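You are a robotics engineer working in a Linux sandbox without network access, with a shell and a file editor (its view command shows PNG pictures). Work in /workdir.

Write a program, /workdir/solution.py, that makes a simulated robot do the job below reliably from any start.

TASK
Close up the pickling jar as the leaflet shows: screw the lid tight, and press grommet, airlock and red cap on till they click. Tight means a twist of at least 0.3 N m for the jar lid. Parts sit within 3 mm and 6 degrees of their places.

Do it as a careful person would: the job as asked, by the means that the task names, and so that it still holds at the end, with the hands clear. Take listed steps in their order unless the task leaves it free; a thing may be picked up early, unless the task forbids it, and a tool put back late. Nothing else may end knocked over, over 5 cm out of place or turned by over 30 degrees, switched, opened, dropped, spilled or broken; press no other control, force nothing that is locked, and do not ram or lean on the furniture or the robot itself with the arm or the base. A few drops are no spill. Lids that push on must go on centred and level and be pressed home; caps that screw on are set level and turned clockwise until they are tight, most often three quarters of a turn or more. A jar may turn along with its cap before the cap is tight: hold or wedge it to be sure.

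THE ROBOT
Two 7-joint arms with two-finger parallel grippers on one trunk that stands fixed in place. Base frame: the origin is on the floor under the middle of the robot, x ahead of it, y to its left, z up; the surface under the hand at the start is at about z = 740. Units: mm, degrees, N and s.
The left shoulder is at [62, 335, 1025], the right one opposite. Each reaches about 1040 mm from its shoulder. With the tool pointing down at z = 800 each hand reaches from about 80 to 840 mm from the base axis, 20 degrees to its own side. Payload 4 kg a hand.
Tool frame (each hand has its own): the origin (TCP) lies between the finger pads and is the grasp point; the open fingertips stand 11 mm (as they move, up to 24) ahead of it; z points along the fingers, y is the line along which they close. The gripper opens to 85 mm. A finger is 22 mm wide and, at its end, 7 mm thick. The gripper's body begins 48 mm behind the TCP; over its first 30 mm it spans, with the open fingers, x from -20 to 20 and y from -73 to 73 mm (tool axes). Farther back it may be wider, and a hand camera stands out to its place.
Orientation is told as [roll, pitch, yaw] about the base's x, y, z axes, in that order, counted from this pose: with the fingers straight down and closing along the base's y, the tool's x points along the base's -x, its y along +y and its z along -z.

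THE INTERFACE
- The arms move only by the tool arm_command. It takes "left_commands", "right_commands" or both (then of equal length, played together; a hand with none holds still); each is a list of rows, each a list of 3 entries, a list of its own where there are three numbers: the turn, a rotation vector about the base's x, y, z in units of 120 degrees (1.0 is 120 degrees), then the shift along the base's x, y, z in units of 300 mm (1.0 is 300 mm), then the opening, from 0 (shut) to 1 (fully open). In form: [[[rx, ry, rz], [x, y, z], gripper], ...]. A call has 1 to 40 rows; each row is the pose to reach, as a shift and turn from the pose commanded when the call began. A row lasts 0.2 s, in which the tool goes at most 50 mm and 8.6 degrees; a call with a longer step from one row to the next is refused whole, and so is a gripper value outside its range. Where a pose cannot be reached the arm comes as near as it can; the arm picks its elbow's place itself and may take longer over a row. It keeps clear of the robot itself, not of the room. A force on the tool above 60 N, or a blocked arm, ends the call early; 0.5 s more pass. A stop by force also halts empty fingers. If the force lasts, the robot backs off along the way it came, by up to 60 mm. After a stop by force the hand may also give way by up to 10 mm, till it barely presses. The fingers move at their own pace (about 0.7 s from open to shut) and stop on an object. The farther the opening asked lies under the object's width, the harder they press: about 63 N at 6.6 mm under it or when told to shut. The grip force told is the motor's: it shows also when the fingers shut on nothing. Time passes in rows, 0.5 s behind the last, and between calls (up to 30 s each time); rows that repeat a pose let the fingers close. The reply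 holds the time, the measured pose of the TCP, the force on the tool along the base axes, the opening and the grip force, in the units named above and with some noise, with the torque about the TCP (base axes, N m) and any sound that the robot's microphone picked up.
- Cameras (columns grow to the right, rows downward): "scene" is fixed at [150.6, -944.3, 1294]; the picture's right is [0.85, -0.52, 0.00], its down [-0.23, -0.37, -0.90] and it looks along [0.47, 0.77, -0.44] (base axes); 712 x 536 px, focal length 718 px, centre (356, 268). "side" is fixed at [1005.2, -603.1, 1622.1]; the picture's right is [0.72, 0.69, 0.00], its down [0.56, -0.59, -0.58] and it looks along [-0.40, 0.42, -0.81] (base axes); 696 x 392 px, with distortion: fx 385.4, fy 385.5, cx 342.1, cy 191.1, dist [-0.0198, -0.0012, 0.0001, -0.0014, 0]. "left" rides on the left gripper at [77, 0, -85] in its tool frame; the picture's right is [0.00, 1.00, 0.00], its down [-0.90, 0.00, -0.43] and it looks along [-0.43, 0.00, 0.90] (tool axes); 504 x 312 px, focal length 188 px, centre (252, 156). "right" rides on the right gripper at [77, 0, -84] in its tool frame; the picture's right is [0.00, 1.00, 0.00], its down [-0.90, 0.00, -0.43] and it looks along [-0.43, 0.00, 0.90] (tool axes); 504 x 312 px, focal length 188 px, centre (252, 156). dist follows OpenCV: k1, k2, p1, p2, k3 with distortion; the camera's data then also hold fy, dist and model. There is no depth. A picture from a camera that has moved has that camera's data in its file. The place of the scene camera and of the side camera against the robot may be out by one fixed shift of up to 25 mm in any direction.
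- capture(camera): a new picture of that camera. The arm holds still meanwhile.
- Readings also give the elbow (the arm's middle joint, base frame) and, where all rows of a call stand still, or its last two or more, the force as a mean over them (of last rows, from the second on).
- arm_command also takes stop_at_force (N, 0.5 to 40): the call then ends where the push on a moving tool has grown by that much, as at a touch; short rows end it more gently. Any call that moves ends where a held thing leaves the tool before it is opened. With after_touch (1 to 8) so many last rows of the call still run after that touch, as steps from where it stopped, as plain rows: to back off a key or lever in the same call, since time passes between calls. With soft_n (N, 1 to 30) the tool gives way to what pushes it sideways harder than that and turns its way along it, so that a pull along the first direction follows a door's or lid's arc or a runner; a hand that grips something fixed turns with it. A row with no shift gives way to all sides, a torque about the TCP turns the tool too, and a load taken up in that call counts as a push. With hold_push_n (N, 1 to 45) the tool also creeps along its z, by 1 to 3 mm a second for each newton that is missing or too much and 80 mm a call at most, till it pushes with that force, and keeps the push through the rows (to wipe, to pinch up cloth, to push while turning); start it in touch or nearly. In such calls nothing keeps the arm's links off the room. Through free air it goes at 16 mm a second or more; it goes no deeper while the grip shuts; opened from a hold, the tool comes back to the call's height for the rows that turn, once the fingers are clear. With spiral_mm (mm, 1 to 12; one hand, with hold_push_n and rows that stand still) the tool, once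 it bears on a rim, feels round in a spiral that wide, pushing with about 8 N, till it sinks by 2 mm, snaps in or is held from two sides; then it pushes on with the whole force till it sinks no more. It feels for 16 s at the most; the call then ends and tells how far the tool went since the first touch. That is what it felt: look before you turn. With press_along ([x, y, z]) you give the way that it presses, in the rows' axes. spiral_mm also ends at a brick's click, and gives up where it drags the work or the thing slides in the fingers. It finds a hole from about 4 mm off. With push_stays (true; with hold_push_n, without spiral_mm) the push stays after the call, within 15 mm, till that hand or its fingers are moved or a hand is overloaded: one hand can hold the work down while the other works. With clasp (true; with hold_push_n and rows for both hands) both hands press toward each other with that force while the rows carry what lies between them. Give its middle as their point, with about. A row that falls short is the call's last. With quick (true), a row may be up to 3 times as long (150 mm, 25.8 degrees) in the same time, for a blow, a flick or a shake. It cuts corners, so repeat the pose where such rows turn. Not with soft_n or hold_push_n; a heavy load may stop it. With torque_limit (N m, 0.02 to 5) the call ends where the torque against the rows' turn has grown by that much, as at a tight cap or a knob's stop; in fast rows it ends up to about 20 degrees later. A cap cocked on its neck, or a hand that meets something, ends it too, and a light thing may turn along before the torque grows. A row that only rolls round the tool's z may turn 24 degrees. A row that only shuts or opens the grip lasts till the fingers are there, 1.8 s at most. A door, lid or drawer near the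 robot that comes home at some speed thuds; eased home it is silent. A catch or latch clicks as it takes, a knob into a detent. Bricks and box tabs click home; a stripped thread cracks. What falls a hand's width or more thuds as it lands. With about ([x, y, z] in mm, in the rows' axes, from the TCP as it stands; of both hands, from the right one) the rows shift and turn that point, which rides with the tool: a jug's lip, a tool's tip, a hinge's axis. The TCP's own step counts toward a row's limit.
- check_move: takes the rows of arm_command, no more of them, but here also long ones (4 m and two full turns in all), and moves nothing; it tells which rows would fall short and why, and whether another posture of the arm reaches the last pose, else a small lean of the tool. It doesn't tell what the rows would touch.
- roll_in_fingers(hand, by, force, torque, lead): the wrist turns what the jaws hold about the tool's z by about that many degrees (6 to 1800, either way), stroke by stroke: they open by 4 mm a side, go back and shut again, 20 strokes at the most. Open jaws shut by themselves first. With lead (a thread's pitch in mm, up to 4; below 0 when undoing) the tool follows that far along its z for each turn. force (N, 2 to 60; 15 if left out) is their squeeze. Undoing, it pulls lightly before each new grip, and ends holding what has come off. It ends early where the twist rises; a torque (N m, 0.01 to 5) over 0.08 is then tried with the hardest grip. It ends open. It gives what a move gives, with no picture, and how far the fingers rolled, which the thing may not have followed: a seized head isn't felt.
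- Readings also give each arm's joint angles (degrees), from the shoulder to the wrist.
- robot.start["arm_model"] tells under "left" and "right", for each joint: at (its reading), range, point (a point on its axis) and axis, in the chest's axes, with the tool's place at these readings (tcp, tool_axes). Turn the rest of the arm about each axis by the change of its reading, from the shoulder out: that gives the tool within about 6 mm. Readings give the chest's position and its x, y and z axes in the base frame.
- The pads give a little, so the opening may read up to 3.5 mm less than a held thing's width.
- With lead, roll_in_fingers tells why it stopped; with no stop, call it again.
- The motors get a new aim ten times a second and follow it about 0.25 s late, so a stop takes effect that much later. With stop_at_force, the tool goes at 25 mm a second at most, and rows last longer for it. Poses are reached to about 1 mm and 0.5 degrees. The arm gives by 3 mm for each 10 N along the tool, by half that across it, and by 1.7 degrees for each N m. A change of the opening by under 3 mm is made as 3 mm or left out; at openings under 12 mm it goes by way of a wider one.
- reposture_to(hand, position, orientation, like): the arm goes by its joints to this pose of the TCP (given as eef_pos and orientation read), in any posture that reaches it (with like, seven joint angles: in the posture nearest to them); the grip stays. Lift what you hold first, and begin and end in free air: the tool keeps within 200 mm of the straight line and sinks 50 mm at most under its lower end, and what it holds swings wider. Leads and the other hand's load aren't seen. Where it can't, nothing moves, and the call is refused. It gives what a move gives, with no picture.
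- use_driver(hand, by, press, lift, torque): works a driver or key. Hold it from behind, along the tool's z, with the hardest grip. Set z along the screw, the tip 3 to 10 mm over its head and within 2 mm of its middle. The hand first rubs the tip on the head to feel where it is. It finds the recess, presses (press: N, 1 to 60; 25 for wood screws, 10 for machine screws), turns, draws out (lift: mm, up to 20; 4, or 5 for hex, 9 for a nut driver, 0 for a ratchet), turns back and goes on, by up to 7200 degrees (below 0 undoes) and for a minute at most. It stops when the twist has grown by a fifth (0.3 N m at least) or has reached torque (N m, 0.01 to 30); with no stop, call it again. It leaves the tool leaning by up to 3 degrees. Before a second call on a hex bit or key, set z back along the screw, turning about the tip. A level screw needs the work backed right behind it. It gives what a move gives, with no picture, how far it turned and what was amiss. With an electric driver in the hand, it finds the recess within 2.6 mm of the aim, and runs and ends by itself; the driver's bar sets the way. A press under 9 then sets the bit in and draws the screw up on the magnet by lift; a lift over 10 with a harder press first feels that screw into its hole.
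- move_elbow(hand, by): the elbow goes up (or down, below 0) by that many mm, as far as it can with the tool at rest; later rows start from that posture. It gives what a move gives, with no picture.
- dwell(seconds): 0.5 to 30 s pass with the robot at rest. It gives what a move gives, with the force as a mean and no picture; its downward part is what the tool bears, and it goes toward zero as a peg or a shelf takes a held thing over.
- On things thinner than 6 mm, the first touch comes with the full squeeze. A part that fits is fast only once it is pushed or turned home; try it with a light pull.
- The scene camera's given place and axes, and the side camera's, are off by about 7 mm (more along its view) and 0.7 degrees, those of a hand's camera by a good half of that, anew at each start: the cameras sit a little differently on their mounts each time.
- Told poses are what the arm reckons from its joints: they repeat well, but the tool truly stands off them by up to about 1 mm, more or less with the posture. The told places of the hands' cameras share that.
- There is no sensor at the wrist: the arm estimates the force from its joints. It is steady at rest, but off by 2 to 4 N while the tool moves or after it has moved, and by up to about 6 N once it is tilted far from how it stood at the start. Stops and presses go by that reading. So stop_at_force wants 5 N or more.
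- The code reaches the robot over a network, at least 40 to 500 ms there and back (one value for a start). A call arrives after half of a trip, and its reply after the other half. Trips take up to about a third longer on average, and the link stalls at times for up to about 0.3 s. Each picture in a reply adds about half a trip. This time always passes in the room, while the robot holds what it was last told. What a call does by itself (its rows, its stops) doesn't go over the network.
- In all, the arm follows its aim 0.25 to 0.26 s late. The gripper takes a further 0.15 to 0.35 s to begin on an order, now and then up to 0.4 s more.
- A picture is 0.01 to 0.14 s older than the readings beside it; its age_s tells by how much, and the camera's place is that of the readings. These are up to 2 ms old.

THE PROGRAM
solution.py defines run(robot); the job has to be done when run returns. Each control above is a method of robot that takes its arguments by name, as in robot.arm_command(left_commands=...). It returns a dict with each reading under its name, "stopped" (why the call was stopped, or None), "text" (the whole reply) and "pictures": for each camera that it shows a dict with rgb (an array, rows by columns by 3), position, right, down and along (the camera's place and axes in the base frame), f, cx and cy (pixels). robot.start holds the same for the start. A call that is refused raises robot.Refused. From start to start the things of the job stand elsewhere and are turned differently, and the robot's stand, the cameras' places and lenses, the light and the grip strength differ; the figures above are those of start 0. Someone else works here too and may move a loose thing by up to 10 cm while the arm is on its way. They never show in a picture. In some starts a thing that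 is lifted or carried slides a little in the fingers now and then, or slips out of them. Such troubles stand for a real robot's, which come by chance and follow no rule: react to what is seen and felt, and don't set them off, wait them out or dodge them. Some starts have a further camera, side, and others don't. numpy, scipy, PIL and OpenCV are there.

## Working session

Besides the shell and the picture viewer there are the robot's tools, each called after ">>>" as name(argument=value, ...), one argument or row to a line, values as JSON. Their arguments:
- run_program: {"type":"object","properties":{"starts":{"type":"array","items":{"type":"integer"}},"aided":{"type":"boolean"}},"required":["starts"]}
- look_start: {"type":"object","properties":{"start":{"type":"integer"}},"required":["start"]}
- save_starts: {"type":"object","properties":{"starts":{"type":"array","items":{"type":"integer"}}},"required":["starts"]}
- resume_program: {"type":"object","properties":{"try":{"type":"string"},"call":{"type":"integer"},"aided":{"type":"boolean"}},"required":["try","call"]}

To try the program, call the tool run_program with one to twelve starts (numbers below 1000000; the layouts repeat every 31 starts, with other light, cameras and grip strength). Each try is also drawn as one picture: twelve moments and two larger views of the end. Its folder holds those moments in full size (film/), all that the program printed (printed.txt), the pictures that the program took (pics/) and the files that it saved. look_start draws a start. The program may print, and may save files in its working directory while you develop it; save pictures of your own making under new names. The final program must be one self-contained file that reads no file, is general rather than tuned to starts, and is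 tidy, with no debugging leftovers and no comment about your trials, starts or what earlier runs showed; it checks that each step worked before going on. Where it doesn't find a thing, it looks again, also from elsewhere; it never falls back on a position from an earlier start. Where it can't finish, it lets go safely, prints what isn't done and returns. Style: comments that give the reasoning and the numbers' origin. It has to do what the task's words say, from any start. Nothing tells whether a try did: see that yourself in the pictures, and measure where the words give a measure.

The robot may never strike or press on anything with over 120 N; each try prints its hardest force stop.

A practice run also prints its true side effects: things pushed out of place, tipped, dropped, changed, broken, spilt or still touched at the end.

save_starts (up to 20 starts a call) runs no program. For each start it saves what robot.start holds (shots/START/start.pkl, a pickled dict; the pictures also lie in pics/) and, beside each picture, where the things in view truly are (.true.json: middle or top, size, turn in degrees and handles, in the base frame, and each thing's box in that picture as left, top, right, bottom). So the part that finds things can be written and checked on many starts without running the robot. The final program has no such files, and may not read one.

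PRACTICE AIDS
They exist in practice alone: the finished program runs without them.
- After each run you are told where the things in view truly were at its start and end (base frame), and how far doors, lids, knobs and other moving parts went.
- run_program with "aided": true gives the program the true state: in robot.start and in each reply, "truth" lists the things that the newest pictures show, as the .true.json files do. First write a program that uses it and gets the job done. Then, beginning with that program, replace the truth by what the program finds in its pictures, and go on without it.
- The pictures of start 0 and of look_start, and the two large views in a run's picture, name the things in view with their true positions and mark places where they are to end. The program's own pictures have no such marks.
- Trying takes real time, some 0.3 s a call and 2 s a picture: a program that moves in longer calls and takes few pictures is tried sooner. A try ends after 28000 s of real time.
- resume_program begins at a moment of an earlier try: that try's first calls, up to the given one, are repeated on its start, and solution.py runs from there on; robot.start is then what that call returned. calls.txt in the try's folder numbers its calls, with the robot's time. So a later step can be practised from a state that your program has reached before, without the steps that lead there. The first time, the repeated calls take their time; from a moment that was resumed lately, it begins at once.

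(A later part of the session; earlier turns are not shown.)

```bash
                             lambda other: abs(other.axes[:, 1] @ closing) < 0.15 and other.axes[2, 0] > -0.5)
        if not self.take(body, self.choose(body, grasps), views):
            raise Trouble('the hands touched while passing it')
        self.let_go(giver, 0)
        self.park(giver)
        return taker

    def refit(self, hand, views):
        """Measure the held part anew, since it can slide in the fingers."""
        body = self.in_hand(hand).fit(views, loose=(4, 6))
        body.support = body.support if self.gripping(hand) else 0
        if body.support < 0.15:
            raise Trouble('it no longer shows between the fingers')
        self.hold(hand, body)

    def let_go(self, hand, lift=0.5):
        """Open a little and draw back along the fingers, which are beside the part all the way."""
        self.arms.grip(hand, min(self.taken[hand].grip.width + 12, FULL_OPENING))
        self.held.pop(hand, None)
        here = self.arms.pose(hand)
        self.arms.straight(hand, within_reach(hand, moved(here, 55 * unit(lift * UP - here.axes[:, 2]))), 14)

    # -------------------------------------------------------------- setting in

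    def line_up(self, name, own, side):
        """Measure the jar's axis in the working hand's pictures, and shift the watcher's to agree.

        Each arm is off by about a millimetre, so only what one camera sees of both things counts.
        """
        base = self.stack[name]
        near = Body(name, base.centre).fit(own, (4, 3, 2.5, 2.5), loose=(1.0, 0.2))
        shift = (near.centre - base.centre) * [1, 1, 0] * (near.support > 0.25)
        self.rim = self.rim + shift
        for body in self.stack.values():
            body.centre = body.centre + shift
        far = Body(name, base.centre).fit([side], (4, 3, 2.5, 2.5), loose=(0.7, 0.2))
        side.place = side.place + (base.centre - far.centre) * (far.support > 0.2)

    def set_in(self, name, hand):
        """Carry the held part over the jar, line it up by both cameras, and lower it till it bears."""
        arms, part, hover = self.arms, PARTS[name], self.hover(name)
        # From a little short of the jar, the hand's camera sees past the part to where it goes.
        short = hover + 20 * UP - 45 * toward(self.bearing(hand))
        self.travel(hand, within_reach(hand, self.upright(hand, self.held[hand], short)))
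        own = [self.look(hand)]
        self.refit(hand, own)
        self.watch(OTHER[hand], hover[2] + half_height(name))
        for aside in ((0, 0, 0), (0, 0, 0), (1.2, 0, 0), (-1.2, 0, 0), (0, 1.2, 0), (0, -1.2, 0)):
            for _ in range(3):
                arms.straight(hand, self.upright(hand, self.held[hand], self.hover(name)), 15)
                views = [self.look(hand), self.look(OTHER[hand])]
                self.line_up(part.base, own + views[:1], views[1])
                self.refit(hand, views)
                body = self.in_hand(hand)
                if norm(body.centre - self.hover(name)) < 3 and angle(body.axis, UP) < 4:
                    break
            above = self.upright(hand, self.held[hand], self.hover(name) - 5 * UP + aside)
            for _ in range(2):
                arms.straight(hand, above)
            arms.feel(hand, self.upright(hand, self.held[hand], self.rim + (part.seat - 1.5) * UP + aside), 2.5)
            if not self.gripping(hand):
                raise Trouble('it slipped out of the fingers')
            if self.in_hand(hand).centre[2] - self.rim[2] - part.seat < part.slack:
                return
            arms.straight(hand, above)
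        raise Trouble('it does not go in')

    def press(self, hand, clicks):
        """Push down in steps of about 5 N till the count of clicks is reached, then take the load off.

        The arm gives 0.3 mm a newton along the tool and half that across it. It also twists and drifts
        sideways under load, which would pry the fit, so each step undoes that.
        """
        arms = self.arms
        arms.nudge(hand)
        axes, rest = arms.pose(hand).axes, arms.read(hand, 'contact_force')
        give, shift, twist = 0.15 + 0.15 * axes[2, 2] ** 2, np.zeros(3), np.zeros(3)
        for _ in range(20):
            push = arms.read(hand, 'contact_force') - rest
            if arms.clicks >= clicks or push[2] > 50:       # push fits take 45 N at most; at 60 the robot stops
                break
            step, undo = np.r_[0.08 * push[:2], -5 * give], 0.7 * turn_between(arms.pose(hand).axes, axes)
            if arms.nudge(hand, step, undo):
                return
            shift, twist = shift + step, twist + undo
        push = arms.read(hand, 'contact_force') - rest
        arms.nudge(hand, np.r_[-shift[:2], min(max(push[2] - 3, 0) * give, -shift[2])], -twist)

    def near_hand(self):
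        return min(SHOULDERS, key=lambda hand: norm(SHOULDERS[hand] - self.rim))

    def come_over(self, hand, level, opening, twist=0):
        """Bring the fingertips over the jar's axis, 25 mm above a level and as upright as the arm can be."""
        self.arms.asked[hand] = opening
        azimuth = heading(self.rim - SHOULDERS[hand])
        for lean in range(0, 40, 3):
            axes = leaning(lean, azimuth) @ turn(-twist * UP)
            pose = Pose(np.array([*self.rim[:2], level]) - tip_ahead(opening) * axes[:, 2], axes)
            if stretch(hand, moved(pose, 25 * UP)) < REACH:
                break
        self.travel(hand, moved(pose, 25 * UP))
        return pose

    def change_to(self, hand, level):
        """Make this the working hand, with the other one watching."""
        watcher = OTHER[hand]
        if norm((self.arms.pose(watcher).place - self.rim)[:2]) < 80:
            self.park(watcher)
        self.watch(watcher, level)

    def press_on(self, name, clicks):
        """Press the top part home with the fingertips: shut, or spread on the open airlock's rim."""
        hand, top = self.near_hand(), self.stack[name].heights()[1]
        self.change_to(hand, top + 10)
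        pose = self.come_over(hand, top, 20 if name == 'airlock' else 0)
        self.arms.feel(hand, moved(pose, -2 * UP), 3)
        self.press(hand, clicks)
        self.arms.straight(hand, within_reach(hand, moved(pose, 30 * UP)))
        self.arms.grip(hand, 50)

    def screw(self):
        """Turn the lid clockwise in strokes, following its thread down, till it takes 0.5 N m."""
        arms, hand, grip = self.arms, self.near_hand(), PARTS['lid'].top
        self.change_to(hand, self.rim[2])
        spread = grip.width + 14
        level = self.stack['lid'].centre[2] + grip.level + 1
        pose = self.come_over(hand, level + 15, spread, 135)
        self.line_up('lid', [self.look(hand)], self.look(OTHER[hand]))
        pose = Pose(np.array([*self.rim[:2], level]) - tip_ahead(grip.width) * pose.axes[:, 2], pose.axes)
        for _ in range(6):
            if arms.feel(hand, pose, 5) > 3:
                raise Trouble('the fingers do not get round the lid')
            arms.grip(hand, 0)
            stroke = [Pose(pose.place - LID_PITCH * a / 360 * UP, turn(-a * UP) @ pose.axes) for a in range(10, 271, 10)]
            if arms.follow(hand, stroke, torque_limit=0.35) and self.tighten(hand):
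                break
            pose = Pose(np.array([*pose.place[:2], arms.pose(hand).place[2]]), pose.axes)
            arms.grip(hand, spread)
            arms.go(hand, line(hand, arms.pose(hand), pose))
        else:
            raise Trouble('it does not get tight')
        arms.grip(hand, spread)
        arms.straight(hand, moved(arms.pose(hand), 35 * UP))
        self.stack['lid'].centre = self.stack['lid'].centre - LID_TRAVEL * UP
        return hand

    def tighten(self, hand):
        """Turn on by degrees till the twist at rest reads 0.5 N m: the task's 0.3 and the reading's error."""
        arms = self.arms
        arms.nudge(hand, twist=2 * UP)
        rest, tight = arms.read(hand, 'torque')[2], False
        for _ in range(20):
            arms.nudge(hand, twist=-0.6 * UP)
            twist = arms.read(hand, 'torque')[2] - rest
            if twist > 0.5:
                tight = True
                break
        arms.nudge(hand, twist=1.7 * max(twist, 0) * UP)
        return tight

    def inspect(self, name, hand, seat):
        """The part as both cameras see it on the jar, and whether it sits within 3 mm and 6 degrees."""
        views = [self.look(hand), self.look(OTHER[hand])]
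        self.line_up('neck' if name in ('weight', 'gasket') else 'lid' if 'lid' in self.stack else 'gasket', views[:1], views[1])
        if name in ('weight', 'cup'):
            for view in views:
                view.hiding = []
        body = Body(name, self.rim + seat * UP).fit(views, loose=(4, 6))
        error = body.centre - self.rim - seat * UP
        return body, body.support > 0.2 and norm(error[:2]) < 3 and abs(error[2]) < 3 and angle(body.axis, UP) < 6

    def assemble(self, name):
        arms, part = self.arms, PARTS[name]
        hand = self.fetch(name)
        clicks = arms.clicks + (name in ('grommet', 'airlock', 'cap'))
        self.set_in(name, hand)
        if name in ('airlock', 'cap'):
            self.press(hand, clicks)
        self.let_go(hand)
        body, seated = self.inspect(name, hand, part.seat)
        self.stack[name] = Body(name, self.rim + part.seat * UP)
        if name == 'lid':
            body, seated = self.inspect(name, self.screw(), part.seat - LID_TRAVEL)
        for _ in range(2):
            if arms.clicks < clicks:
                self.press_on(name, clicks)
                body, seated = self.inspect(name, self.near_hand(), part.seat)
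        print(name, 'seated' if seated else 'NOT SEATED', 'clicks', arms.clicks)


def around(centre, radius):
    return [(c - radius, c + radius) for c in centre[:2]]


def squared(body):
    """A tilt under 6 degrees is within the fit's error, and most parts lie flat."""
    axis = body.axis
    if abs(axis[2]) > np.cos(np.radians(6)):
        axis = np.sign(axis[2]) * UP
    elif abs(axis[2]) < np.sin(np.radians(6)):
        axis = axis * [1, 1, 0]
    flat = Body(body.name, body.centre, axis, body.squash)
    flat.support = body.support
    return flat


def run(robot):
    job = Job(robot)
    job.get_ready()
    job.search(list(PARTS))
    for name in PARTS:
        for _ in range(3):
            try:
                job.assemble(name)
                break
            except Trouble as trouble:
                print(name, trouble)
                if job.held:
                    return
    for hand in SHOULDERS:
        job.park(hand)
E
cat > src/dev.py <<'E'


# ======== DEV LOGGING
import pickle, os, time, traceback, zlib
np.set_printoptions(suppress=True, linewidth=200)
_NM={'weight':'glass weight','gasket':'jar gasket','lid':'jar lid','grommet':'grommet','airlock':'airlock','cup':'float cup','cap':'airlock cap','neck':'pickling jar'}
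_D=dict(views=[],truth={},t=0,n=0,ctx=[])
def _r(v,k=1): return '['+','.join(f'{x:.{k}f}' for x in np.ravel(v))+']'
def L(*a):
    with open('dbg.txt','a') as f: print(f"{_D['t']:.0f}s #{_D['n']}",*a,file=f)
def _b(b):
    if b is None: return 'None'
    t=_D['truth'].get(_NM[b.name]); s=f"{b.name} {_r(b.centre)} tilt {angle(b.axis,UP):.1f} sup {b.support:.2f}/{b.seen}"
    if t: s+=f" ERR {_r(b.centre-np.array(t['centre'])-(b.name=='neck')*46*UP)} ttilt {t['tilt']}"
    return s
class _Robot:
    def __init__(s,robot): s.robot=robot; s.start=robot.start; s.Refused=robot.Refused
    def __getattr__(s,name):
        def call(**k):
            r=getattr(s.robot,name)(**k); _D['n']+=1; _D['t']=r.get('time_s',_D['t'])
            for t in r.get('truth') or []: _D['truth'][t['name']]=t
            if name=='capture': _D['pic']=r['pictures'][k['camera']]; _D['seen']=r.get('truth'); return r
            if name=='check_move':
                x=[str(v)[:150] for a,v in r.items() if 'would fall' in a]
                if x: L('  . check',x)
                return r
            h=k.get('hand') or ('left' if 'left_commands' in k else 'right'); rows=k.get(h+'_commands',[])
            x={a[:40]:str(b)[:110] for a,b in r.items() if b is not None and (a in('stopped','heard') or 'reach' in a)}
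            L('  .',h[0],len(rows),_r(r[h+'_eef_pos']),_r(r[h+'_orientation']),'F',_r(r[h+'_contact_force']),'Tz',r[h+'_torque'][2],'w',r[h+'_grip_width'],r[h+'_grip_force'],'q',_r(r[h+'_joint angles'],0),x or '')
            return r
        return call
def _wrap(name,after=None,before=None):
    f=getattr(Job,name)
    def g(self,*a,**k):
        _D['ctx'].append(name+' '+' '.join(x if isinstance(x,str) else x.name for x in a if isinstance(x,(str,Body))))
        if before: before(self,*a)
        try: r=f(self,*a,**k)
        except Trouble as e:
            if not getattr(e,'told',0): L('TROUBLE in',name,e); e.told=1
            raise
        finally: _D['ctx'].pop()
        if after: after(self,r,*a)
        return r
    setattr(Job,name,g)
def _look(self,v,hand):
    _D['views'].append(dict(tag=' '.join(_D['ctx'][-2:-1])+f" {_D['t']:.0f}s",ctx=list(_D['ctx']),cam=hand,pic=_D['pic'],left=tuple(self.arms.pose('left')),right=tuple(self.arms.pose('right')),w={h:self.arms.width(h) for h in OTHER},truth=_D['seen'],mount=self.mounts[hand],hiding=[(b.name,b.centre.copy(),b.axis.copy(),b.squash) for b in v.hiding]))
_wrap('look',_look)
_wrap('get_ready',lambda s,r:L('mounts',*[_r(m) for m in s.mounts.values()]))
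_wrap('search',lambda s,r,names:[L('found',_b(b)) for b in [s.stack['neck']]+[s.loose.get(n) for n in names]])
_wrap('locate',lambda s,r,name,hand:L('located',hand,len(r),_b(s.loose[name]),f'open {open_end(s.loose[name],r):.2f}' if name=='cup' else ''))
_wrap('choose',lambda s,g,*a:L('grasp',g.hand,f'cost {g.cost:.1f} slant {g.slant} lean {angle(g.pose.axes[:,2],-UP):.0f} twist {lean_and_twist(g.hand,g.pose)[1]:.0f} open {g.opening} w {g.grip.width}'))
_wrap('take',lambda s,r,b,g,v:L('take',r,'w',s.arms.width(g.hand),'f',s.arms.read(g.hand,'grip_force'),_r(s.held[g.hand].centre) if r else ''))
_wrap('refit',lambda s,r,h,v:L('refit',len(v),_b(s.in_hand(h).fit(v,(2.5,),loose=(.01,.01))),'tool',_r(s.held[h].centre),f'{angle(s.held[h].axis,-UP):.1f}'))
_wrap('line_up',lambda s,r,n,own,side:L('line_up',n,'rim',_r(s.rim),'true',_D['truth'].get(_NM[n],{}).get('centre'),'side',_r(side.place-s._p),'sup',*[f'{Body(n,s.stack[n].centre).fit(v,(2.5,),loose=(.01,.01)).support:.2f}' for v in(own,[side])]),lambda s,n,own,side:setattr(s,'_p',side.place))
_wrap('set_in',lambda s,r,n,h:L('set_in',n,f'gap {s.in_hand(h).centre[2]-s.rim[2]-PARTS[n].seat:.1f}','F',_r(s.arms.read(h,'contact_force'))))
_wrap('press',lambda s,r,h,c:L('pressed',s.arms.clicks,'of',c))
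_wrap('inspect',lambda s,r,n,h,seat:L('inspect',r[1],_b(r[0]),'off',_r(r[0].centre-s.rim-seat*UP)))
_wrap('tighten',lambda s,r,h:L('tight',r))
for _n in('hand_over','screw','press_on','survey'): _wrap(_n,None,lambda s,*a,n=_n:L('--',n))
_wrap('assemble',None,lambda s,n:L('=====',n))
_run=run
def run(robot):
    t0=time.process_time()
    try: _run(_Robot(robot))
    except Exception: L(traceback.format_exc()); print('CRASH',traceback.format_exc()[-300:])
    finally: L('cpu',round(time.process_time()-t0)); pickle.dump(_D['views'],open('log.pkl','wb'))
E
cat > mk.sh <<'E'
#!/bin/bash
cd /workdir; cat src/eye.py src/find.py src/arms.py src/job.py > solution.py; for f in "$@"; do cat src/$f.py >> solution.py; done; python -m py_compile solution.py && wc -l solution.py
E
chmod +x mk.sh; ./mk.sh dev
```

```text
1269 solution.py
```

```bash
cd /workdir && ls && wc -l src/*.py && cat mk.sh && cat src/eye.py
```

```text
__pycache__
air.pkl
allt.pkl
ba.pkl
ba.py
cal.pkl
cal.py
cst.py
dat.py
e2.py
e3.py
e4.py
e5.py
e6.py
fing.py
fing2.py
lib0.py
mk.sh
mont.py
mounts.pkl
ortho.py
pics
runs
short.sh
shots
solution.py
src
start0
t1.py
t10.py
t11.py
t12.py
t13.py
t14.py
t15.py
t16.py
t17.py
t18.py
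t19.py
t2.py
t3.py
t4.py
t5.py
t6.py
t7.py
t8.py
t9.py
tab.py
v
vlog.py
  172 src/arms.py
   66 src/dev.py
  337 src/eye.py
  292 src/eye_v1.py
   79 src/find.py
  615 src/job.py
 1561 total
#!/bin/bash
cd /workdir; cat src/eye.py src/find.py src/arms.py src/job.py > solution.py; for f in "$@"; do cat src/$f.py >> solution.py; done; python -m py_compile solution.py && wc -l solution.py
from collections import namedtuple
from functools import lru_cache
from itertools import product

import cv2
import numpy as np
from scipy import ndimage
from scipy.spatial.transform import Rotation

UP = np.array([0.0, 0.0, 1.0])
DOWN_AXES = np.diag([-1.0, 1.0, -1.0])
def unit(v):
    v = np.asarray(v, float)
    return v / max(np.linalg.norm(v), 1e-9)
def norm(v):
    return float(np.linalg.norm(v))
def turn(vector):
    return Rotation.from_rotvec(np.asarray(vector, float), degrees=True).as_matrix()
def angle(a, b):
    return float(np.degrees(np.arccos(np.clip(unit(a) @ unit(b), -1, 1))))
def across(axis):
    first = unit(np.cross(axis, [1, 0, 0] if abs(axis[0]) < 0.8 else [0, 1, 0]))
    return first, np.cross(axis, first)
def circle(axis, count):
    phi = np.linspace(0, 2 * np.pi, count, endpoint=False)
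    return np.c_[np.cos(phi), np.sin(phi)] @ np.array(across(axis))
def outside(excess):
    return np.linalg.norm(np.maximum(excess, 0), axis=-1) + np.minimum(excess.max(-1), 0)
def heading(v):
    return float(np.degrees(np.arctan2(v[1], v[0])))
def toward(azimuth):
    return turn(azimuth * UP)[:, 0]
def tip_ahead(width):
    return -32.85 + np.sqrt(57.15 ** 2 - (min(width, 86) / 2 - 5.9) ** 2)

COLOURS = {
    'wood': ((0.0, 0.0, 0.0), (0.10, 0.035, 0.35)),
    'other': ((-0.2, 0.0, 0.0), (0.5, 0.35, 1.0)),
    'pickles': ((-0.12, -0.13, -0.35), (0.10, 0.06, 0.35)),
    'neck': ((-0.29, -0.10, 0.05), (0.09, 0.045, 0.35)),
    'weight': ((-0.40, -0.15, 0.15), (0.07, 0.05, 0.3)),
    'gasket': ((0.42, 0.15, -0.2), (0.14, 0.09, 0.3)),
    'lid': ((-0.29, 0.04, 0.55), (0.055, 0.035, 0.25)),
    'grommet': ((-0.3, 0.06, -1.3), (0.10, 0.06, 0.45)),
    'airlock': ((-0.36, 0.02, 0.35), (0.12, 0.035, 0.35)),
    'cup': ((0.62, -0.65, -0.1), (0.25, 0.22, 0.35)),
    'cap': ((0.35, 0.62, -0.35), (0.22, 0.2, 0.4)),
}
MIX = np.array([[0.5, 0, -0.5], [0.5, -1, 0.5], [1 / 3, 1 / 3, 1 / 3]], np.float32)

def density(tone, colour):
    mean, spread = COLOURS[colour]
    far = (((tone - np.float32(mean)) / np.float32(spread)) ** 2).sum(-1)
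    return (1 + far / 8) ** -5.5 / np.prod(spread)

CAMERA_PLACE = np.array([77.0, 0.0, -84.6])
CAMERA_AXES = np.array([[0, 1, 0], [-0.9026, 0, -0.4305], [-0.4305, 0, 0.9026]])

def hand_pieces(width):
    """The hand as convex blocks in its tool frame, each a ring of four corners at either side in x."""
    y, z = width / 2, tip_ahead(width)
    finger = [(-11, 11, [(y, z), (y + 7.5, z), (y + 7.5, z - 38), (y, z - 38)]),
              (-8, 8, [(y + 6, z - 2), (y + 14, z - 14), (y + 20, z - 42), (y + 4, z - 42)]),
              (-20, 20, [(y + 1, z - 42), (y + 13, z - 35), (26, -84), (6, -76)]),
              (-14, 14, [(y + 10, z - 38), (y + 31, z - 48), (y / 2 + 52, -92), (25, -92)])]
    blocks = finger + [(a, b, [(-u, v) for u, v in ring]) for a, b, ring in finger] + [
        (a, b, [(-half, front), (half, front), (half, rear), (-half, rear)]) for a, b, half, front, rear in (
            (-12, 12, 20, -48, -75), (-30, 30, 34, -72, -100), (-38, 38, 38, -100, -150), (-46, 46, 46, -150, -340),
            (40, 100, 23, -72, -125), (40, 78, 46, -150, -190), (-60, -30, 20, -85, -140))]
    return np.array([[[(x, *corner) for corner in ring] for x in (a, b)] for a, b, ring in blocks], float)


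class View:
    def __init__(self, picture, hands, mount=np.zeros(6), table=740.0):
        """hands: place, axes and opening of the hand that carries the camera, then of the other."""
        self.rgb = picture['rgb'].astype(np.float32)
        self.f, self.centre = picture['f'], np.array([picture['cx'], picture['cy']]) - 0.5
        self.hands, self.tool = hands, hands[0][:2]
        self.mount(mount)
        x, y = np.meshgrid(np.arange(520, 810, 6.0), np.arange(-600, 320, 6.0))
        uv, depth = self.project(np.c_[x.ravel(), y.ravel(), np.full(x.size, table)])
        seen = self.shows(uv, depth)
        tone = np.log(self.rgb + 10) @ MIX.T
        wood = self.sample(tone, uv[seen]) if seen.sum() > 30 else tone.reshape(-1, 3)
        self.tone = tone - np.median(wood, axis=0)
        self.maps, self.hiding = {}, []

    def mount(self, mount):
        place, axes = self.tool
        self.place = place + axes @ (CAMERA_PLACE + mount[:3])
        self.axes = CAMERA_AXES @ (axes @ turn(mount[3:])).T
        self.hand = np.zeros(self.rgb.shape[:2], np.uint8)
        for place, axes, width in self.hands:
            for piece in hand_pieces(width):
                uv, depth = self.project(place + piece.reshape(-1, 3) @ axes.T)
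                if depth.min() > 8:
                    cv2.fillConvexPoly(self.hand, cv2.convexHull(np.round(uv).astype(np.int32)), 1)
        self.hand = cv2.dilate(self.hand, np.ones((3, 3), np.uint8))

    def project(self, points):
        local = (points - self.place) @ self.axes.T
        depth = local[..., 2]
        return local[..., :2] * (self.f / np.maximum(depth, 1.0))[..., None] + self.centre, depth

    def shows(self, uv, depth):
        rows, columns = self.hand.shape
        inside = (depth > 20) & np.all((uv > 1) & (uv < [columns - 2, rows - 2]), axis=-1)
        u, v = np.moveaxis(np.where(inside[..., None], np.round(uv), 0).astype(int), -1, 0)
        return inside & (self.hand[v, u] == 0)

    @staticmethod
    def sample(image, uv):
        grid = (uv if uv.ndim == 3 else uv[:, None]).astype(np.float32)
        values = cv2.remap(image, grid, None, cv2.INTER_LINEAR, borderMode=cv2.BORDER_REPLICATE)
        return values if uv.ndim == 3 else values[:, 0]

    def likeness(self, colour):
        if colour not in self.maps:
            own = density(self.tone, colour)
            rest = density(self.tone, 'other') + 2 * density(self.tone, 'wood') * (colour != 'wood')
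            if colour == 'neck':
                rest += density(self.tone, 'pickles')
            self.maps[colour] = (own / (own + rest)).astype(np.float32)
        return self.maps[colour]


STEPS = np.arange(-14, 14.1, 0.5)
SHARPNESS = np.array([[0.5, 0, -0.5], [0.5, -1, 0.5], [0.2, 0.2, 0.2]], np.float32)

def seek_edges(view, inside, uv, normal, reach):
    """For each outline point: offset of the likeliest edge along its normal (px) and its merit."""
    steps = np.arange(-reach - 3, reach + 3.1, 0.5)
    line = uv[:, None] + steps[None, :, None] * normal[:, None]
    colour = view.sample(view.rgb, line) @ SHARPNESS.T
    like = view.sample(inside, line)
    slope = np.linalg.norm(ndimage.gaussian_filter1d(colour, 1.3, axis=1, order=1), axis=2) * 2
    like = ndimage.uniform_filter1d(like, 4, axis=1)
    mid = slice(6, -6)
    peak = (slope[:, mid] >= slope[:, 5:-7]) & (slope[:, mid] > slope[:, 7:-5])
    merit = peak * slope[:, mid] / (slope[:, mid] + 3) * like[:, 2:-10] * (1 - 0.8 * like[:, 11:-1])
    best = np.argmax(merit * np.exp(-0.5 * (steps[mid] / (0.8 * reach)) ** 2), axis=1)
    rows = np.arange(len(uv))
    left, top, right = (slope[rows, best + k] for k in (5, 6, 7))
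    fine = np.clip(0.25 * (left - right) / np.minimum(left - 2 * top + right, -1e-6), -0.25, 0.25)
    return steps[mid][best] + fine, merit[rows, best]


def settle(rows, offset, merit, spread, back, reach):
    """Least-squares step that lays an outline on its edges, heeding strays less and less."""
    stiff = 1 / np.square(spread)
    step = np.zeros(len(stiff))
    for scale in reach * np.array([2, 1, 0.5, 0.35]):
        weight = merit / (1 + ((offset - rows @ step) / scale) ** 2) ** 2
        step = np.linalg.solve(rows.T * weight @ rows + np.diag(stiff), rows.T * weight @ offset + stiff * back)
    return step, offset - rows @ step


# solids (z0, z1, r) from the middle up the axis; bore (z0, z1, r)
SHAPES = {
    'neck': ([(-11.5, 11.5, 29.1)], [(11.5, 25.5)]),
    'weight': ([(-8.5, -3, 24.1), (-3, 11, 7.5)], []),
    'gasket': ([(3, 5, 29.1), (-5, 3, 24)], [(5, 21.1), (-5, 21.1)]),
    'lid': ([(-17, 1.4, 33.4), (1.4, 17, 18.3)], [(17, 8.3)]),
    'grommet': ([(1.2, 8.5, 11.3), (-8.5, 1.2, 7.8)], []),
    'airlock': ([(-15.2, 39.5, 16.2), (-39.5, -15.2, 4.2)], []),
    'cup': ([(-16.4, 16.4, 10.3)], []),
    'cap': ([(-5.5, 5, 19.9)], []),
}


class Body:
    def __init__(self, name, centre, axis=UP, squash=np.eye(3)):
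        self.name, self.centre, self.axis, self.squash = name, np.array(centre, float), unit(axis), squash
        self.solids, self.mouths = SHAPES[name]
        self.support, self.seen = 0.0, 0

    def heights(self):
        """Levels of the lowest and the highest point."""
        rise = self.axis[2]
        levels = [self.centre[2] + z * rise + side * radius * np.sqrt(max(1 - rise ** 2, 0))
                  for *ends, radius in self.solids for z in ends for side in (1, -1)]
        return min(levels), max(levels)

    def distance(self, points):
        """How far each point lies outside the body; negative inside."""
        offset = points - self.centre
        z = offset @ self.axis
        out = np.sqrt(np.maximum((offset ** 2).sum(-1) - z ** 2, 0))
        return np.min([outside(np.stack([np.abs(z - (low + high) / 2) - (high - low) / 2, out - radius], -1))
                       for low, high, radius in self.solids], axis=0)

    def skin(self):
        """Points on the body's rims."""
        return np.vstack([self.centre + z * self.axis + radius * circle(self.axis, 12)
                          for *ends, radius in self.solids for z in ends])

    def crossed(self, eye, points, solid, margin, front=False):
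        """Which rays from the eye through the points pass through a cylinder of this body."""
        low, high, radius = solid
        start, way = eye - self.centre, points - eye
        z, dz = start @ self.axis, way @ self.axis
        dz = np.where(np.abs(dz) < 1e-6, 1e-6, dz)
        ends = np.sort([(low - margin - z) / dz, (high + margin - z) / dz], axis=0)
        if front:
            ends[1] = np.minimum(ends[1], 1.0)
        start, way = start - z * self.axis, way - np.outer(dz, self.axis)
        t = np.clip(-(way @ start) / np.maximum((way ** 2).sum(1), 1e-9), ends[0], ends[1])
        return (ends[0] < ends[1]) & (np.linalg.norm(start + t[:, None] * way, axis=1) < radius + margin)

    def outline(self, eye, spacing):
        """Points of the outline as seen from the eye, and the outward normals of their lines of sight."""
        height = (eye - self.centre) @ self.axis
        out = eye - self.centre - height * self.axis
        first = unit(out) if norm(out) > 1e-3 else across(self.axis)[0]
        second = np.cross(self.axis, first)
        points, normals, tags = [], [], []

        def rim(z, radius):
            phi = np.linspace(0, 2 * np.pi, max(12, int(2 * np.pi * radius / spacing)), endpoint=False)
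            radial = np.outer(np.cos(phi), first) + np.outer(np.sin(phi), second)
            ring = self.centre + z * self.axis + radius * radial
            normal = np.cross(np.cross(self.axis, radial), ring - eye)
            return ring, normal, radial, norm(out) * np.cos(phi) > radius

        for i, (low, high, radius) in enumerate(self.solids):
            own = []
            for z, sign in ((high, 1), (low, -1)):
                ring, normal, radial, wall = rim(z, radius)
                keep = wall != (sign * (height - z) > 0)
                outward = np.sign((normal * (radial + sign * self.axis)).sum(1))[:, None]
                own.append((ring[keep], (normal * outward)[keep]))
            if norm(out) > 1.05 * radius:
                cos = radius / norm(out)
                z = np.arange(low + 1, high - 0.5, spacing * norm(eye - self.centre) / norm(out))
                for sin in np.sqrt(1 - cos ** 2) * np.array([1, -1]):
                    radial = cos * first + sin * second
                    own.append((self.centre + np.outer(z, self.axis) + radius * radial, np.tile(radial, (len(z), 1))))
            ring, normal = (np.vstack(v) for v in zip(*own))
            keep = np.ones(len(ring), bool)
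            for other in self.solids[:i] + self.solids[i + 1:]:
                keep &= ~self.crossed(eye, ring, other, 0.3)
            points.append(ring[keep])
            normals.append(normal[keep])
        for z, radius in self.mouths:
            if np.sign(z) * (height - z) > 0.3 * norm(out):
                ring, normal, radial, _ = rim(z, radius)
                points.append(ring)
                normals.append(-normal * np.sign((normal * radial).sum(1))[:, None])
        return np.vstack(points), np.vstack(normals)

    def edges(self, view, reach):
        stretch = np.linalg.inv(self.squash)
        eye = self.centre + stretch @ (view.place - self.centre)
        points, normals = self.outline(eye, 2.5 * norm(self.centre - view.place) / view.f)
        points, normals = self.centre + (points - self.centre) @ self.squash, normals @ stretch
        uv, depth = view.project(points)
        keep = view.shows(uv, depth)
        for other in view.hiding:
            for solid in other.solids * (other.name != self.name):
                keep &= ~other.crossed(view.place, points, solid, 2.0, front=True)
        points, normals, uv, depth = points[keep], normals[keep], uv[keep], depth[keep]
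        if len(points) < 4:
            return None
        flat = normals @ view.axes[:2].T
        size = np.maximum(np.linalg.norm(flat, axis=1), 1e-9)[:, None]
        offset, merit = seek_edges(view, view.likeness(self.name), uv, flat / size, reach)
        return points, normals / size * (view.f / depth)[:, None], offset, merit, uv, flat / size

    def fit(self, views, reaches=(8, 8, 6, 4, 3, 2.5, 2.5), loose=(10.0, 20.0)):
        centre, axis = self.centre.copy(), self.axis.copy()
        for reach in reaches:
            found = [e for e in (self.edges(view, reach) for view in views) if e]
            if not found:
                self.support, self.seen = 0.0, 0
                return self
            points, gain, offset, merit = (np.concatenate(v) for v in list(zip(*found))[:4])
            tips = np.array(across(self.axis))
            rows = np.c_[gain, np.cross(points - self.centre, gain) @ tips.T]
            spread = np.r_[np.ones(3) * loose[0], np.ones(2) * np.radians(loose[1])]
            back = np.r_[centre - self.centre, tips @ np.cross(self.axis, axis)]
            step, left = settle(rows, offset, merit, spread, back, reach)
            self.centre = self.centre + step[:3]
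            self.axis = turn(np.degrees(step[3:] @ tips)) @ self.axis
        agree = merit * np.exp(-0.5 * (left / 0.7) ** 2)
        self.support, self.seen = float(agree.mean()), len(agree)
        return self


HAND_EDGES = np.array([
    [(7.0, 42.62, 11.0), (-7.0, 42.62, 11.0)],
    [(-10.95, 42.66, 5.0), (-10.95, 42.66, -22.0)],
    [(9.75, 48.3, 9.3), (9.95, 43.9, 8.8)],
    [(10.7, 13.25, -48.55), (10.55, 8.75, -48.5)],
    [(17.2, 29.1, -49.35), (17.15, 22.65, -56.85)]])


def calibrate(views):
    """Shift (mm) and twist (degrees) of a hand camera on its mount, in tool axes, from its own open fingers."""
    share = np.linspace(0, 1, 8)[:, None]
    points, ways = [], []
    for side in (1, -1):
        for first, last in HAND_EDGES * [1, side, 1]:
            points.append(first + share * (last - first))
            ways.append(np.tile(side * (first - last), (len(share), 1)))
    points, ways = np.vstack(points), np.vstack(ways)

    def outline(view):
        place, axes = view.tool
        world = place + points @ axes.T
        normals = np.cross(ways @ axes.T, world - view.place)
        flat = normals @ view.axes[:2].T
        size = np.linalg.norm(flat, axis=1)[:, None]
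        uv, depth = view.project(world)
        return world, uv, flat / size, normals / size * (view.f / depth)[:, None]

    grid = np.mgrid[-12:12.1:1.5, -12:12.1:1.5, -12:12.1:1.5].reshape(3, -1).T
    contrast = -(grid ** 2).sum(1) / 50
    for view in views:
        view.mount(np.zeros(6))
        world, _, normal, _ = outline(view)
        uv, _ = view.project(world - (grid @ view.tool[1].T)[:, None])
        wood = cv2.GaussianBlur(view.likeness('wood'), (0, 0), 1.0)
        contrast += (view.sample(wood, uv + 2 * normal) - view.sample(wood, uv - 2 * normal)).sum(1)
    mount = np.r_[grid[np.argmax(contrast)], 0, 0, 0]
    for reach in (5, 4, 3, 2, 2):
        found = []
        for view in views:
            view.mount(mount)
            world, uv, normal, gain = outline(view)
            offset, merit = seek_edges(view, 0.8 - 0.6 * view.likeness('wood'), uv, normal, reach)
            rows = -np.c_[gain @ view.tool[1], np.radians(np.cross(world - view.place, gain) @ view.tool[1])]
            inside = uv[:, 1] < len(view.rgb) - 5
            found.append((rows[inside], offset[inside], merit[inside]))
        rows, offset, merit = (np.concatenate(v) for v in zip(*found))
        step, left = settle(rows, offset, merit, np.array([3, 3, 3, 0.25, 0.25, 0.25]) / 0.3, -mount, reach)
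        mount += step
    return mount, float(np.mean(np.abs(left) < 0.5))
```

```bash
cd /workdir && cat src/find.py src/arms.py
```

```text
PATCHES = {'weight': (0, 20, 29, 9), 'gasket': (22, 28, 34, 5), 'lid': (10, 28, 40, 16), 'grommet': (0, 7, 16, 9),
           'airlock': (0, 13, 36, 16), 'cup': (0, 8, 22, 14), 'cap': (0, 15, 24, 6), 'pickles': (0, 34, 70, 56)}


def spots(colour, views, level, area, count=3):
    """Places at this level where a patch of a part's colour and size shows in the two best views."""
    x, y = np.meshgrid(np.arange(*area[0], 2.0), np.arange(*area[1], 2.0))
    points = np.dstack([x, y, np.full_like(x, level)])
    hole, inner, outer, _ = PATCHES[colour]
    half = outer // 2 + 3
    radius = 2 * np.hypot(*np.mgrid[-half:half + 1, -half:half + 1])
    kernels = [np.float32(k / k.sum()) for k in
               ((radius >= hole) & (radius <= inner), (radius < hole - 8) | (radius >= outer) & (radius <= outer + 6))]
    scores = []
    for view in views:
        uv, depth = view.project(points)
        seen = np.float32(view.shows(uv, depth))
        like = view.sample(view.likeness(colour), uv) * seen
        share = [cv2.filter2D(seen, -1, k) for k in kernels]
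        patch, around = (cv2.filter2D(like, -1, k) / np.maximum(s, 0.1) for k, s in zip(kernels, share))
        scores.append((patch - around) * (share[0] > 0.6))
    score = np.sort(scores, axis=0)[-2:].mean(0)
    peaks = np.argwhere((score == ndimage.maximum_filter(score, inner + 6)) & (score > 0.15))
    peaks = sorted(map(tuple, peaks), key=lambda at: -score[at])[:count]
    return [(points[at], float(score[at])) for at in peaks]


def resting(name, spot, floor):
    """The ways a part can lie at a spot: on either end, or on its side if it is slim."""
    solids = SHAPES[name][0]
    half, radius = max(high for _, high, _ in solids), max(r for _, _, r in solids)
    bodies = [Body(name, [*spot[:2], floor + 4 + half], sign * UP) for sign in (1, -1)]
    if name in ('grommet', 'airlock', 'cup'):
        for azimuth in range(0, 180 if name == 'cup' else 360, 45):
            axis = toward(azimuth) + 0.25 * (name == 'grommet') * UP
            bodies.append(Body(name, [*spot[:2], floor + 4 + radius] - 12 * (name == 'airlock') * axis, axis))
    return bodies


def likeliest(bodies, views, floor):
    """Fit each guess; the best one explains the edges and rests on the floor or on an 8 mm board."""
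    def doubt(body):
        astray = max(abs(body.heights()[0] - floor - 4.5) - 7.5, 0)
        return min(0.02 * astray, 0.2) - body.support - 0.015 * (body.axis[2] > 0.9)

    rough = sorted((body.fit(views, (7, 5, 3)) for body in bodies), key=doubt)
    return min((body.fit(views, (4, 3, 2.5, 2.5)) for body in rough[:3]), key=doubt)


def open_end(body, views):
    """Evidence that the cup's open end is the one its axis starts from (above 0) or points to (below 0)."""
    _, high, radius = body.solids[0]
    evidence = 0.0
    for view, sign in product(views, (1, -1)):
        face = body.centre + sign * high * body.axis
        facing = sign * unit(view.place - face) @ body.axis
        uv, depth = view.project(face + np.multiply.outer([0.45 * radius, radius - 1.3], circle(body.axis, 24)))
        if facing > 0.3 and view.shows(uv, depth).mean() > 0.9:
            middle, rim = np.median(view.sample(view.tone, uv)[..., 2], axis=1)
            evidence += sign * facing * np.clip(0.33 - (rim - middle), -0.2, 0.2)
    return evidence


def find(name, views, floor, area, others):
    """The part as it rests in an area, or None. Spots that other known things explain are passed over."""
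    found = []
    for spot, score in spots(name, views, floor + 4 + PATCHES[name][3], area):
        if score > 0.4 and all(other.distance(spot) > 0 for other in others):
            body = likeliest(resting(name, spot, floor), views, floor)
            if body.support > 0.3:
                found.append((score * (body.support + 0.5), body))
    if not found:
        return None
    body = max(found, key=lambda pair: pair[0])[1]
    if name == 'cup' and open_end(body, views) < 0:
        body.axis = -body.axis
    return body


# ------------------------------------------------------------------ the arms

SHOULDERS = {'left': np.array([62.0, 335.0, 1025.0]), 'right': np.array([62.0, -335.0, 1025.0])}
OTHER = {'left': 'right', 'right': 'left'}
WRIST_TO_TCP = 309.5    # both from the arm model; a straight arm spans 735 from shoulder to wrist,
REACH = 718.0           # and the last 17 mm are left out because the elbow gets too fast there
FULL_OPENING = 85.0

Pose = namedtuple('Pose', 'place axes')


class Trouble(Exception):
    """A step did not go as planned; the text says what was seen or felt."""


def leaning(lean, azimuth):
    """Tool axes with the fingers tipped from straight down toward an azimuth and the camera on top."""
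    return turn(azimuth * UP) @ turn([0, -lean, 0]) @ np.diag([1.0, -1.0, -1.0])


def moved(pose, shift):
    return Pose(pose.place + shift, pose.axes)


def backed(pose, distance):
    return moved(pose, -distance * pose.axes[:, 2])


def stretch(hand, pose):
    return norm(pose.place - WRIST_TO_TCP * pose.axes[:, 2] - SHOULDERS[hand])


def within_reach(hand, pose):
    """The pose, drawn level toward the shoulder as far as the arm needs."""
    arm = pose.place - WRIST_TO_TCP * pose.axes[:, 2] - SHOULDERS[hand]
    flat = arm * [1, 1, 0]
    return moved(pose, -unit(flat) * max(norm(flat) - np.sqrt(max(REACH ** 2 - arm[2] ** 2, 0)), 0))


def lean_and_twist(hand, pose):
    """The tool's lean (a rotation vector), and its twist from 'camera away from the shoulder'.

    Joint 7 ends at 175 degrees either side of that, so no move may twist through 180.
    """
    lean = unit(np.cross(-UP, pose.axes[:, 2])) * angle(-UP, pose.axes[:, 2])
    twist = heading(turn(-lean) @ pose.axes[:, 0]) - heading(pose.place - SHOULDERS[hand])
    return lean, (twist + 180) % 360 - 180


def line(hand, start, goal, step=40.0):
    """Rows from one pose to another, each under the interface's 50 mm and 8.6 degrees."""
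    ends = []
    for pose in (start, goal):
        lean, twist = lean_and_twist(hand, pose)
        ends.append(np.r_[pose.place, lean, twist + heading(pose.place - SHOULDERS[hand])])
    way = ends[1] - ends[0]
    count = int(max(norm(way[:3]) / step, (norm(way[3:6]) + abs(way[6])) / 8)) + 1
    return [Pose(row[:3], turn(row[3:6]) @ leaning(0, row[6])) for row in np.linspace(*ends, count + 1)[1:]]


def turn_between(first, second):
    return Rotation.from_matrix(second @ first.T).as_rotvec(degrees=True)


class Arms:
    """The robot's calls in terms of poses. Rows start from the measured pose, so errors do not add up."""

    def __init__(self, robot):
        self.robot, self.reading = robot, robot.start
        self.asked = {hand: FULL_OPENING for hand in SHOULDERS}
        self.clicks = 0

    def note(self, reply):
        """Keep the readings and count the fits that are home: one snaps in, and pops if it comes out."""
        self.reading = reply
        heard = str(reply.get('heard'))
        self.clicks += heard.count('snap') - heard.count('pop')
        return reply['stopped'] or next((key for key in reply if 'out of reach' in key), None)

    def read(self, hand, what):
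        return np.array(self.reading[f'{hand}_{what}'], float)

    def pose(self, hand):
        axes = Rotation.from_euler('xyz', self.read(hand, 'orientation'), degrees=True).as_matrix() @ DOWN_AXES
        return Pose(self.read(hand, 'eef_pos'), axes)

    def width(self, hand):
        return float(np.clip(self.read(hand, 'grip_width'), 0, FULL_OPENING))

    def rows(self, hand, poses, start):
        opening = min(self.asked[hand] / FULL_OPENING, 1.0)
        return {f'{hand}_commands': [[(turn_between(start.axes, pose.axes) / 120).tolist(),
                                      ((pose.place - start.place) / 300).tolist(), opening] for pose in poses]}

    def follow(self, hand, poses, **limits):
        """Play the poses; returns why that ended early, or None. A call turns less than half a turn."""
        start, poses = self.pose(hand), list(poses)
        while poses:
            count = next((i for i, pose in enumerate(poses)
                          if i == 40 or norm(turn_between(start.axes, pose.axes)) > 155), len(poses))
            ended = self.note(self.robot.arm_command(**self.rows(hand, poses[:count], start), **limits))
            if ended:
                return ended
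            start, poses = poses[count - 1], poses[count:]
        return None

    def go(self, hand, poses):
        """A move through free air, with a last still row so that a picture may follow."""
        ended = self.follow(hand, poses + poses[-1:])
        if ended:
            raise Trouble(f'a move of the {hand} hand ended early ({ended})')

    def straight(self, hand, goal, step=20.0):
        self.go(hand, line(hand, self.pose(hand), goal, step))

    def feel(self, hand, goal, step):
        """Move till the tool touches something or arrives; returns the distance that is left.

        The force estimate drifts by up to 4 N in a move, so a stop at 6 N counts only if one at 9 N confirms it.
        """
        for force in (6, 9):
            if not self.follow(hand, line(hand, self.pose(hand), goal, step), stop_at_force=force):
                break
        return norm(goal.place - self.pose(hand).place)

    def nudge(self, hand, shift=np.zeros(3), twist=np.zeros(3)):
        """Change the commanded pose a little, keeping whatever load the arm bears, and rest there."""
        here = self.pose(hand)
        return self.follow(hand, [Pose(here.place + shift, turn(twist) @ here.axes)] * 3)

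    def grip(self, hand, opening):
        if abs(opening - self.asked[hand]) > 0.5:
            self.asked[hand] = opening
            self.follow(hand, [self.pose(hand)])

    def can_follow(self, hand, poses):
        poses = poses[::-(len(poses) // 40 + 1)][::-1]
        reply = self.robot.check_move(**self.rows(hand, poses, self.pose(hand)))
        return not any('would fall short' in key for key in reply)


# ------------------------------------------------------------------ keeping clear

# What is fixed on the bench, as boxes (x, y and z ranges) from the foot of the jar, whose holder is screwed down.
FURNITURE = np.array([
    [(-58, 58), (-58, 58), (-50, 26)],          # the holder
    [(-41, 41), (-41, 41), (-50, 95)],          # the jar below its neck
    [(122, 400), (-900, 440), (150, 268)],      # the leaflets, whose tops overhang
    [(150, 400), (-900, 440), (-50, 268)],
    [(-36, 16), (-800, -475), (-50, 92)],       # the water filter's cartridges
    [(-155, -90), (-800, -515), (-50, 118)],    # its spout and fittings
    [(-137, -73), (-800, -500), (-50, 9)]], float)


@lru_cache(maxsize=None)
def hand_points(width):
    """Points 25 mm apart or less all over the hand, and the room each wants: more, the farther from the tips."""
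    points = []
    for (first, second, third, fourth), other_side in hand_pieces(width):
        sizes = (norm(other_side[0] - first), norm(second - first), norm(fourth - first))
        for a, b, c in product(*(np.linspace(0, 1, int(size / 25) + 2) for size in sizes)):
            if {a, b, c} & {0, 1}:
                points.append((1 - c) * (first + b * (second - first)) + c * (fourth + b * (third - fourth))
                              + a * (other_side[0] - first))
    points = np.array(points)
    return points, np.clip(1.5 + 0.12 * (tip_ahead(width) - points[:, 2]), 1.5, 10)


def placed(points, poses):
    return np.array([pose.place + points @ pose.axes.T for pose in poses])
```

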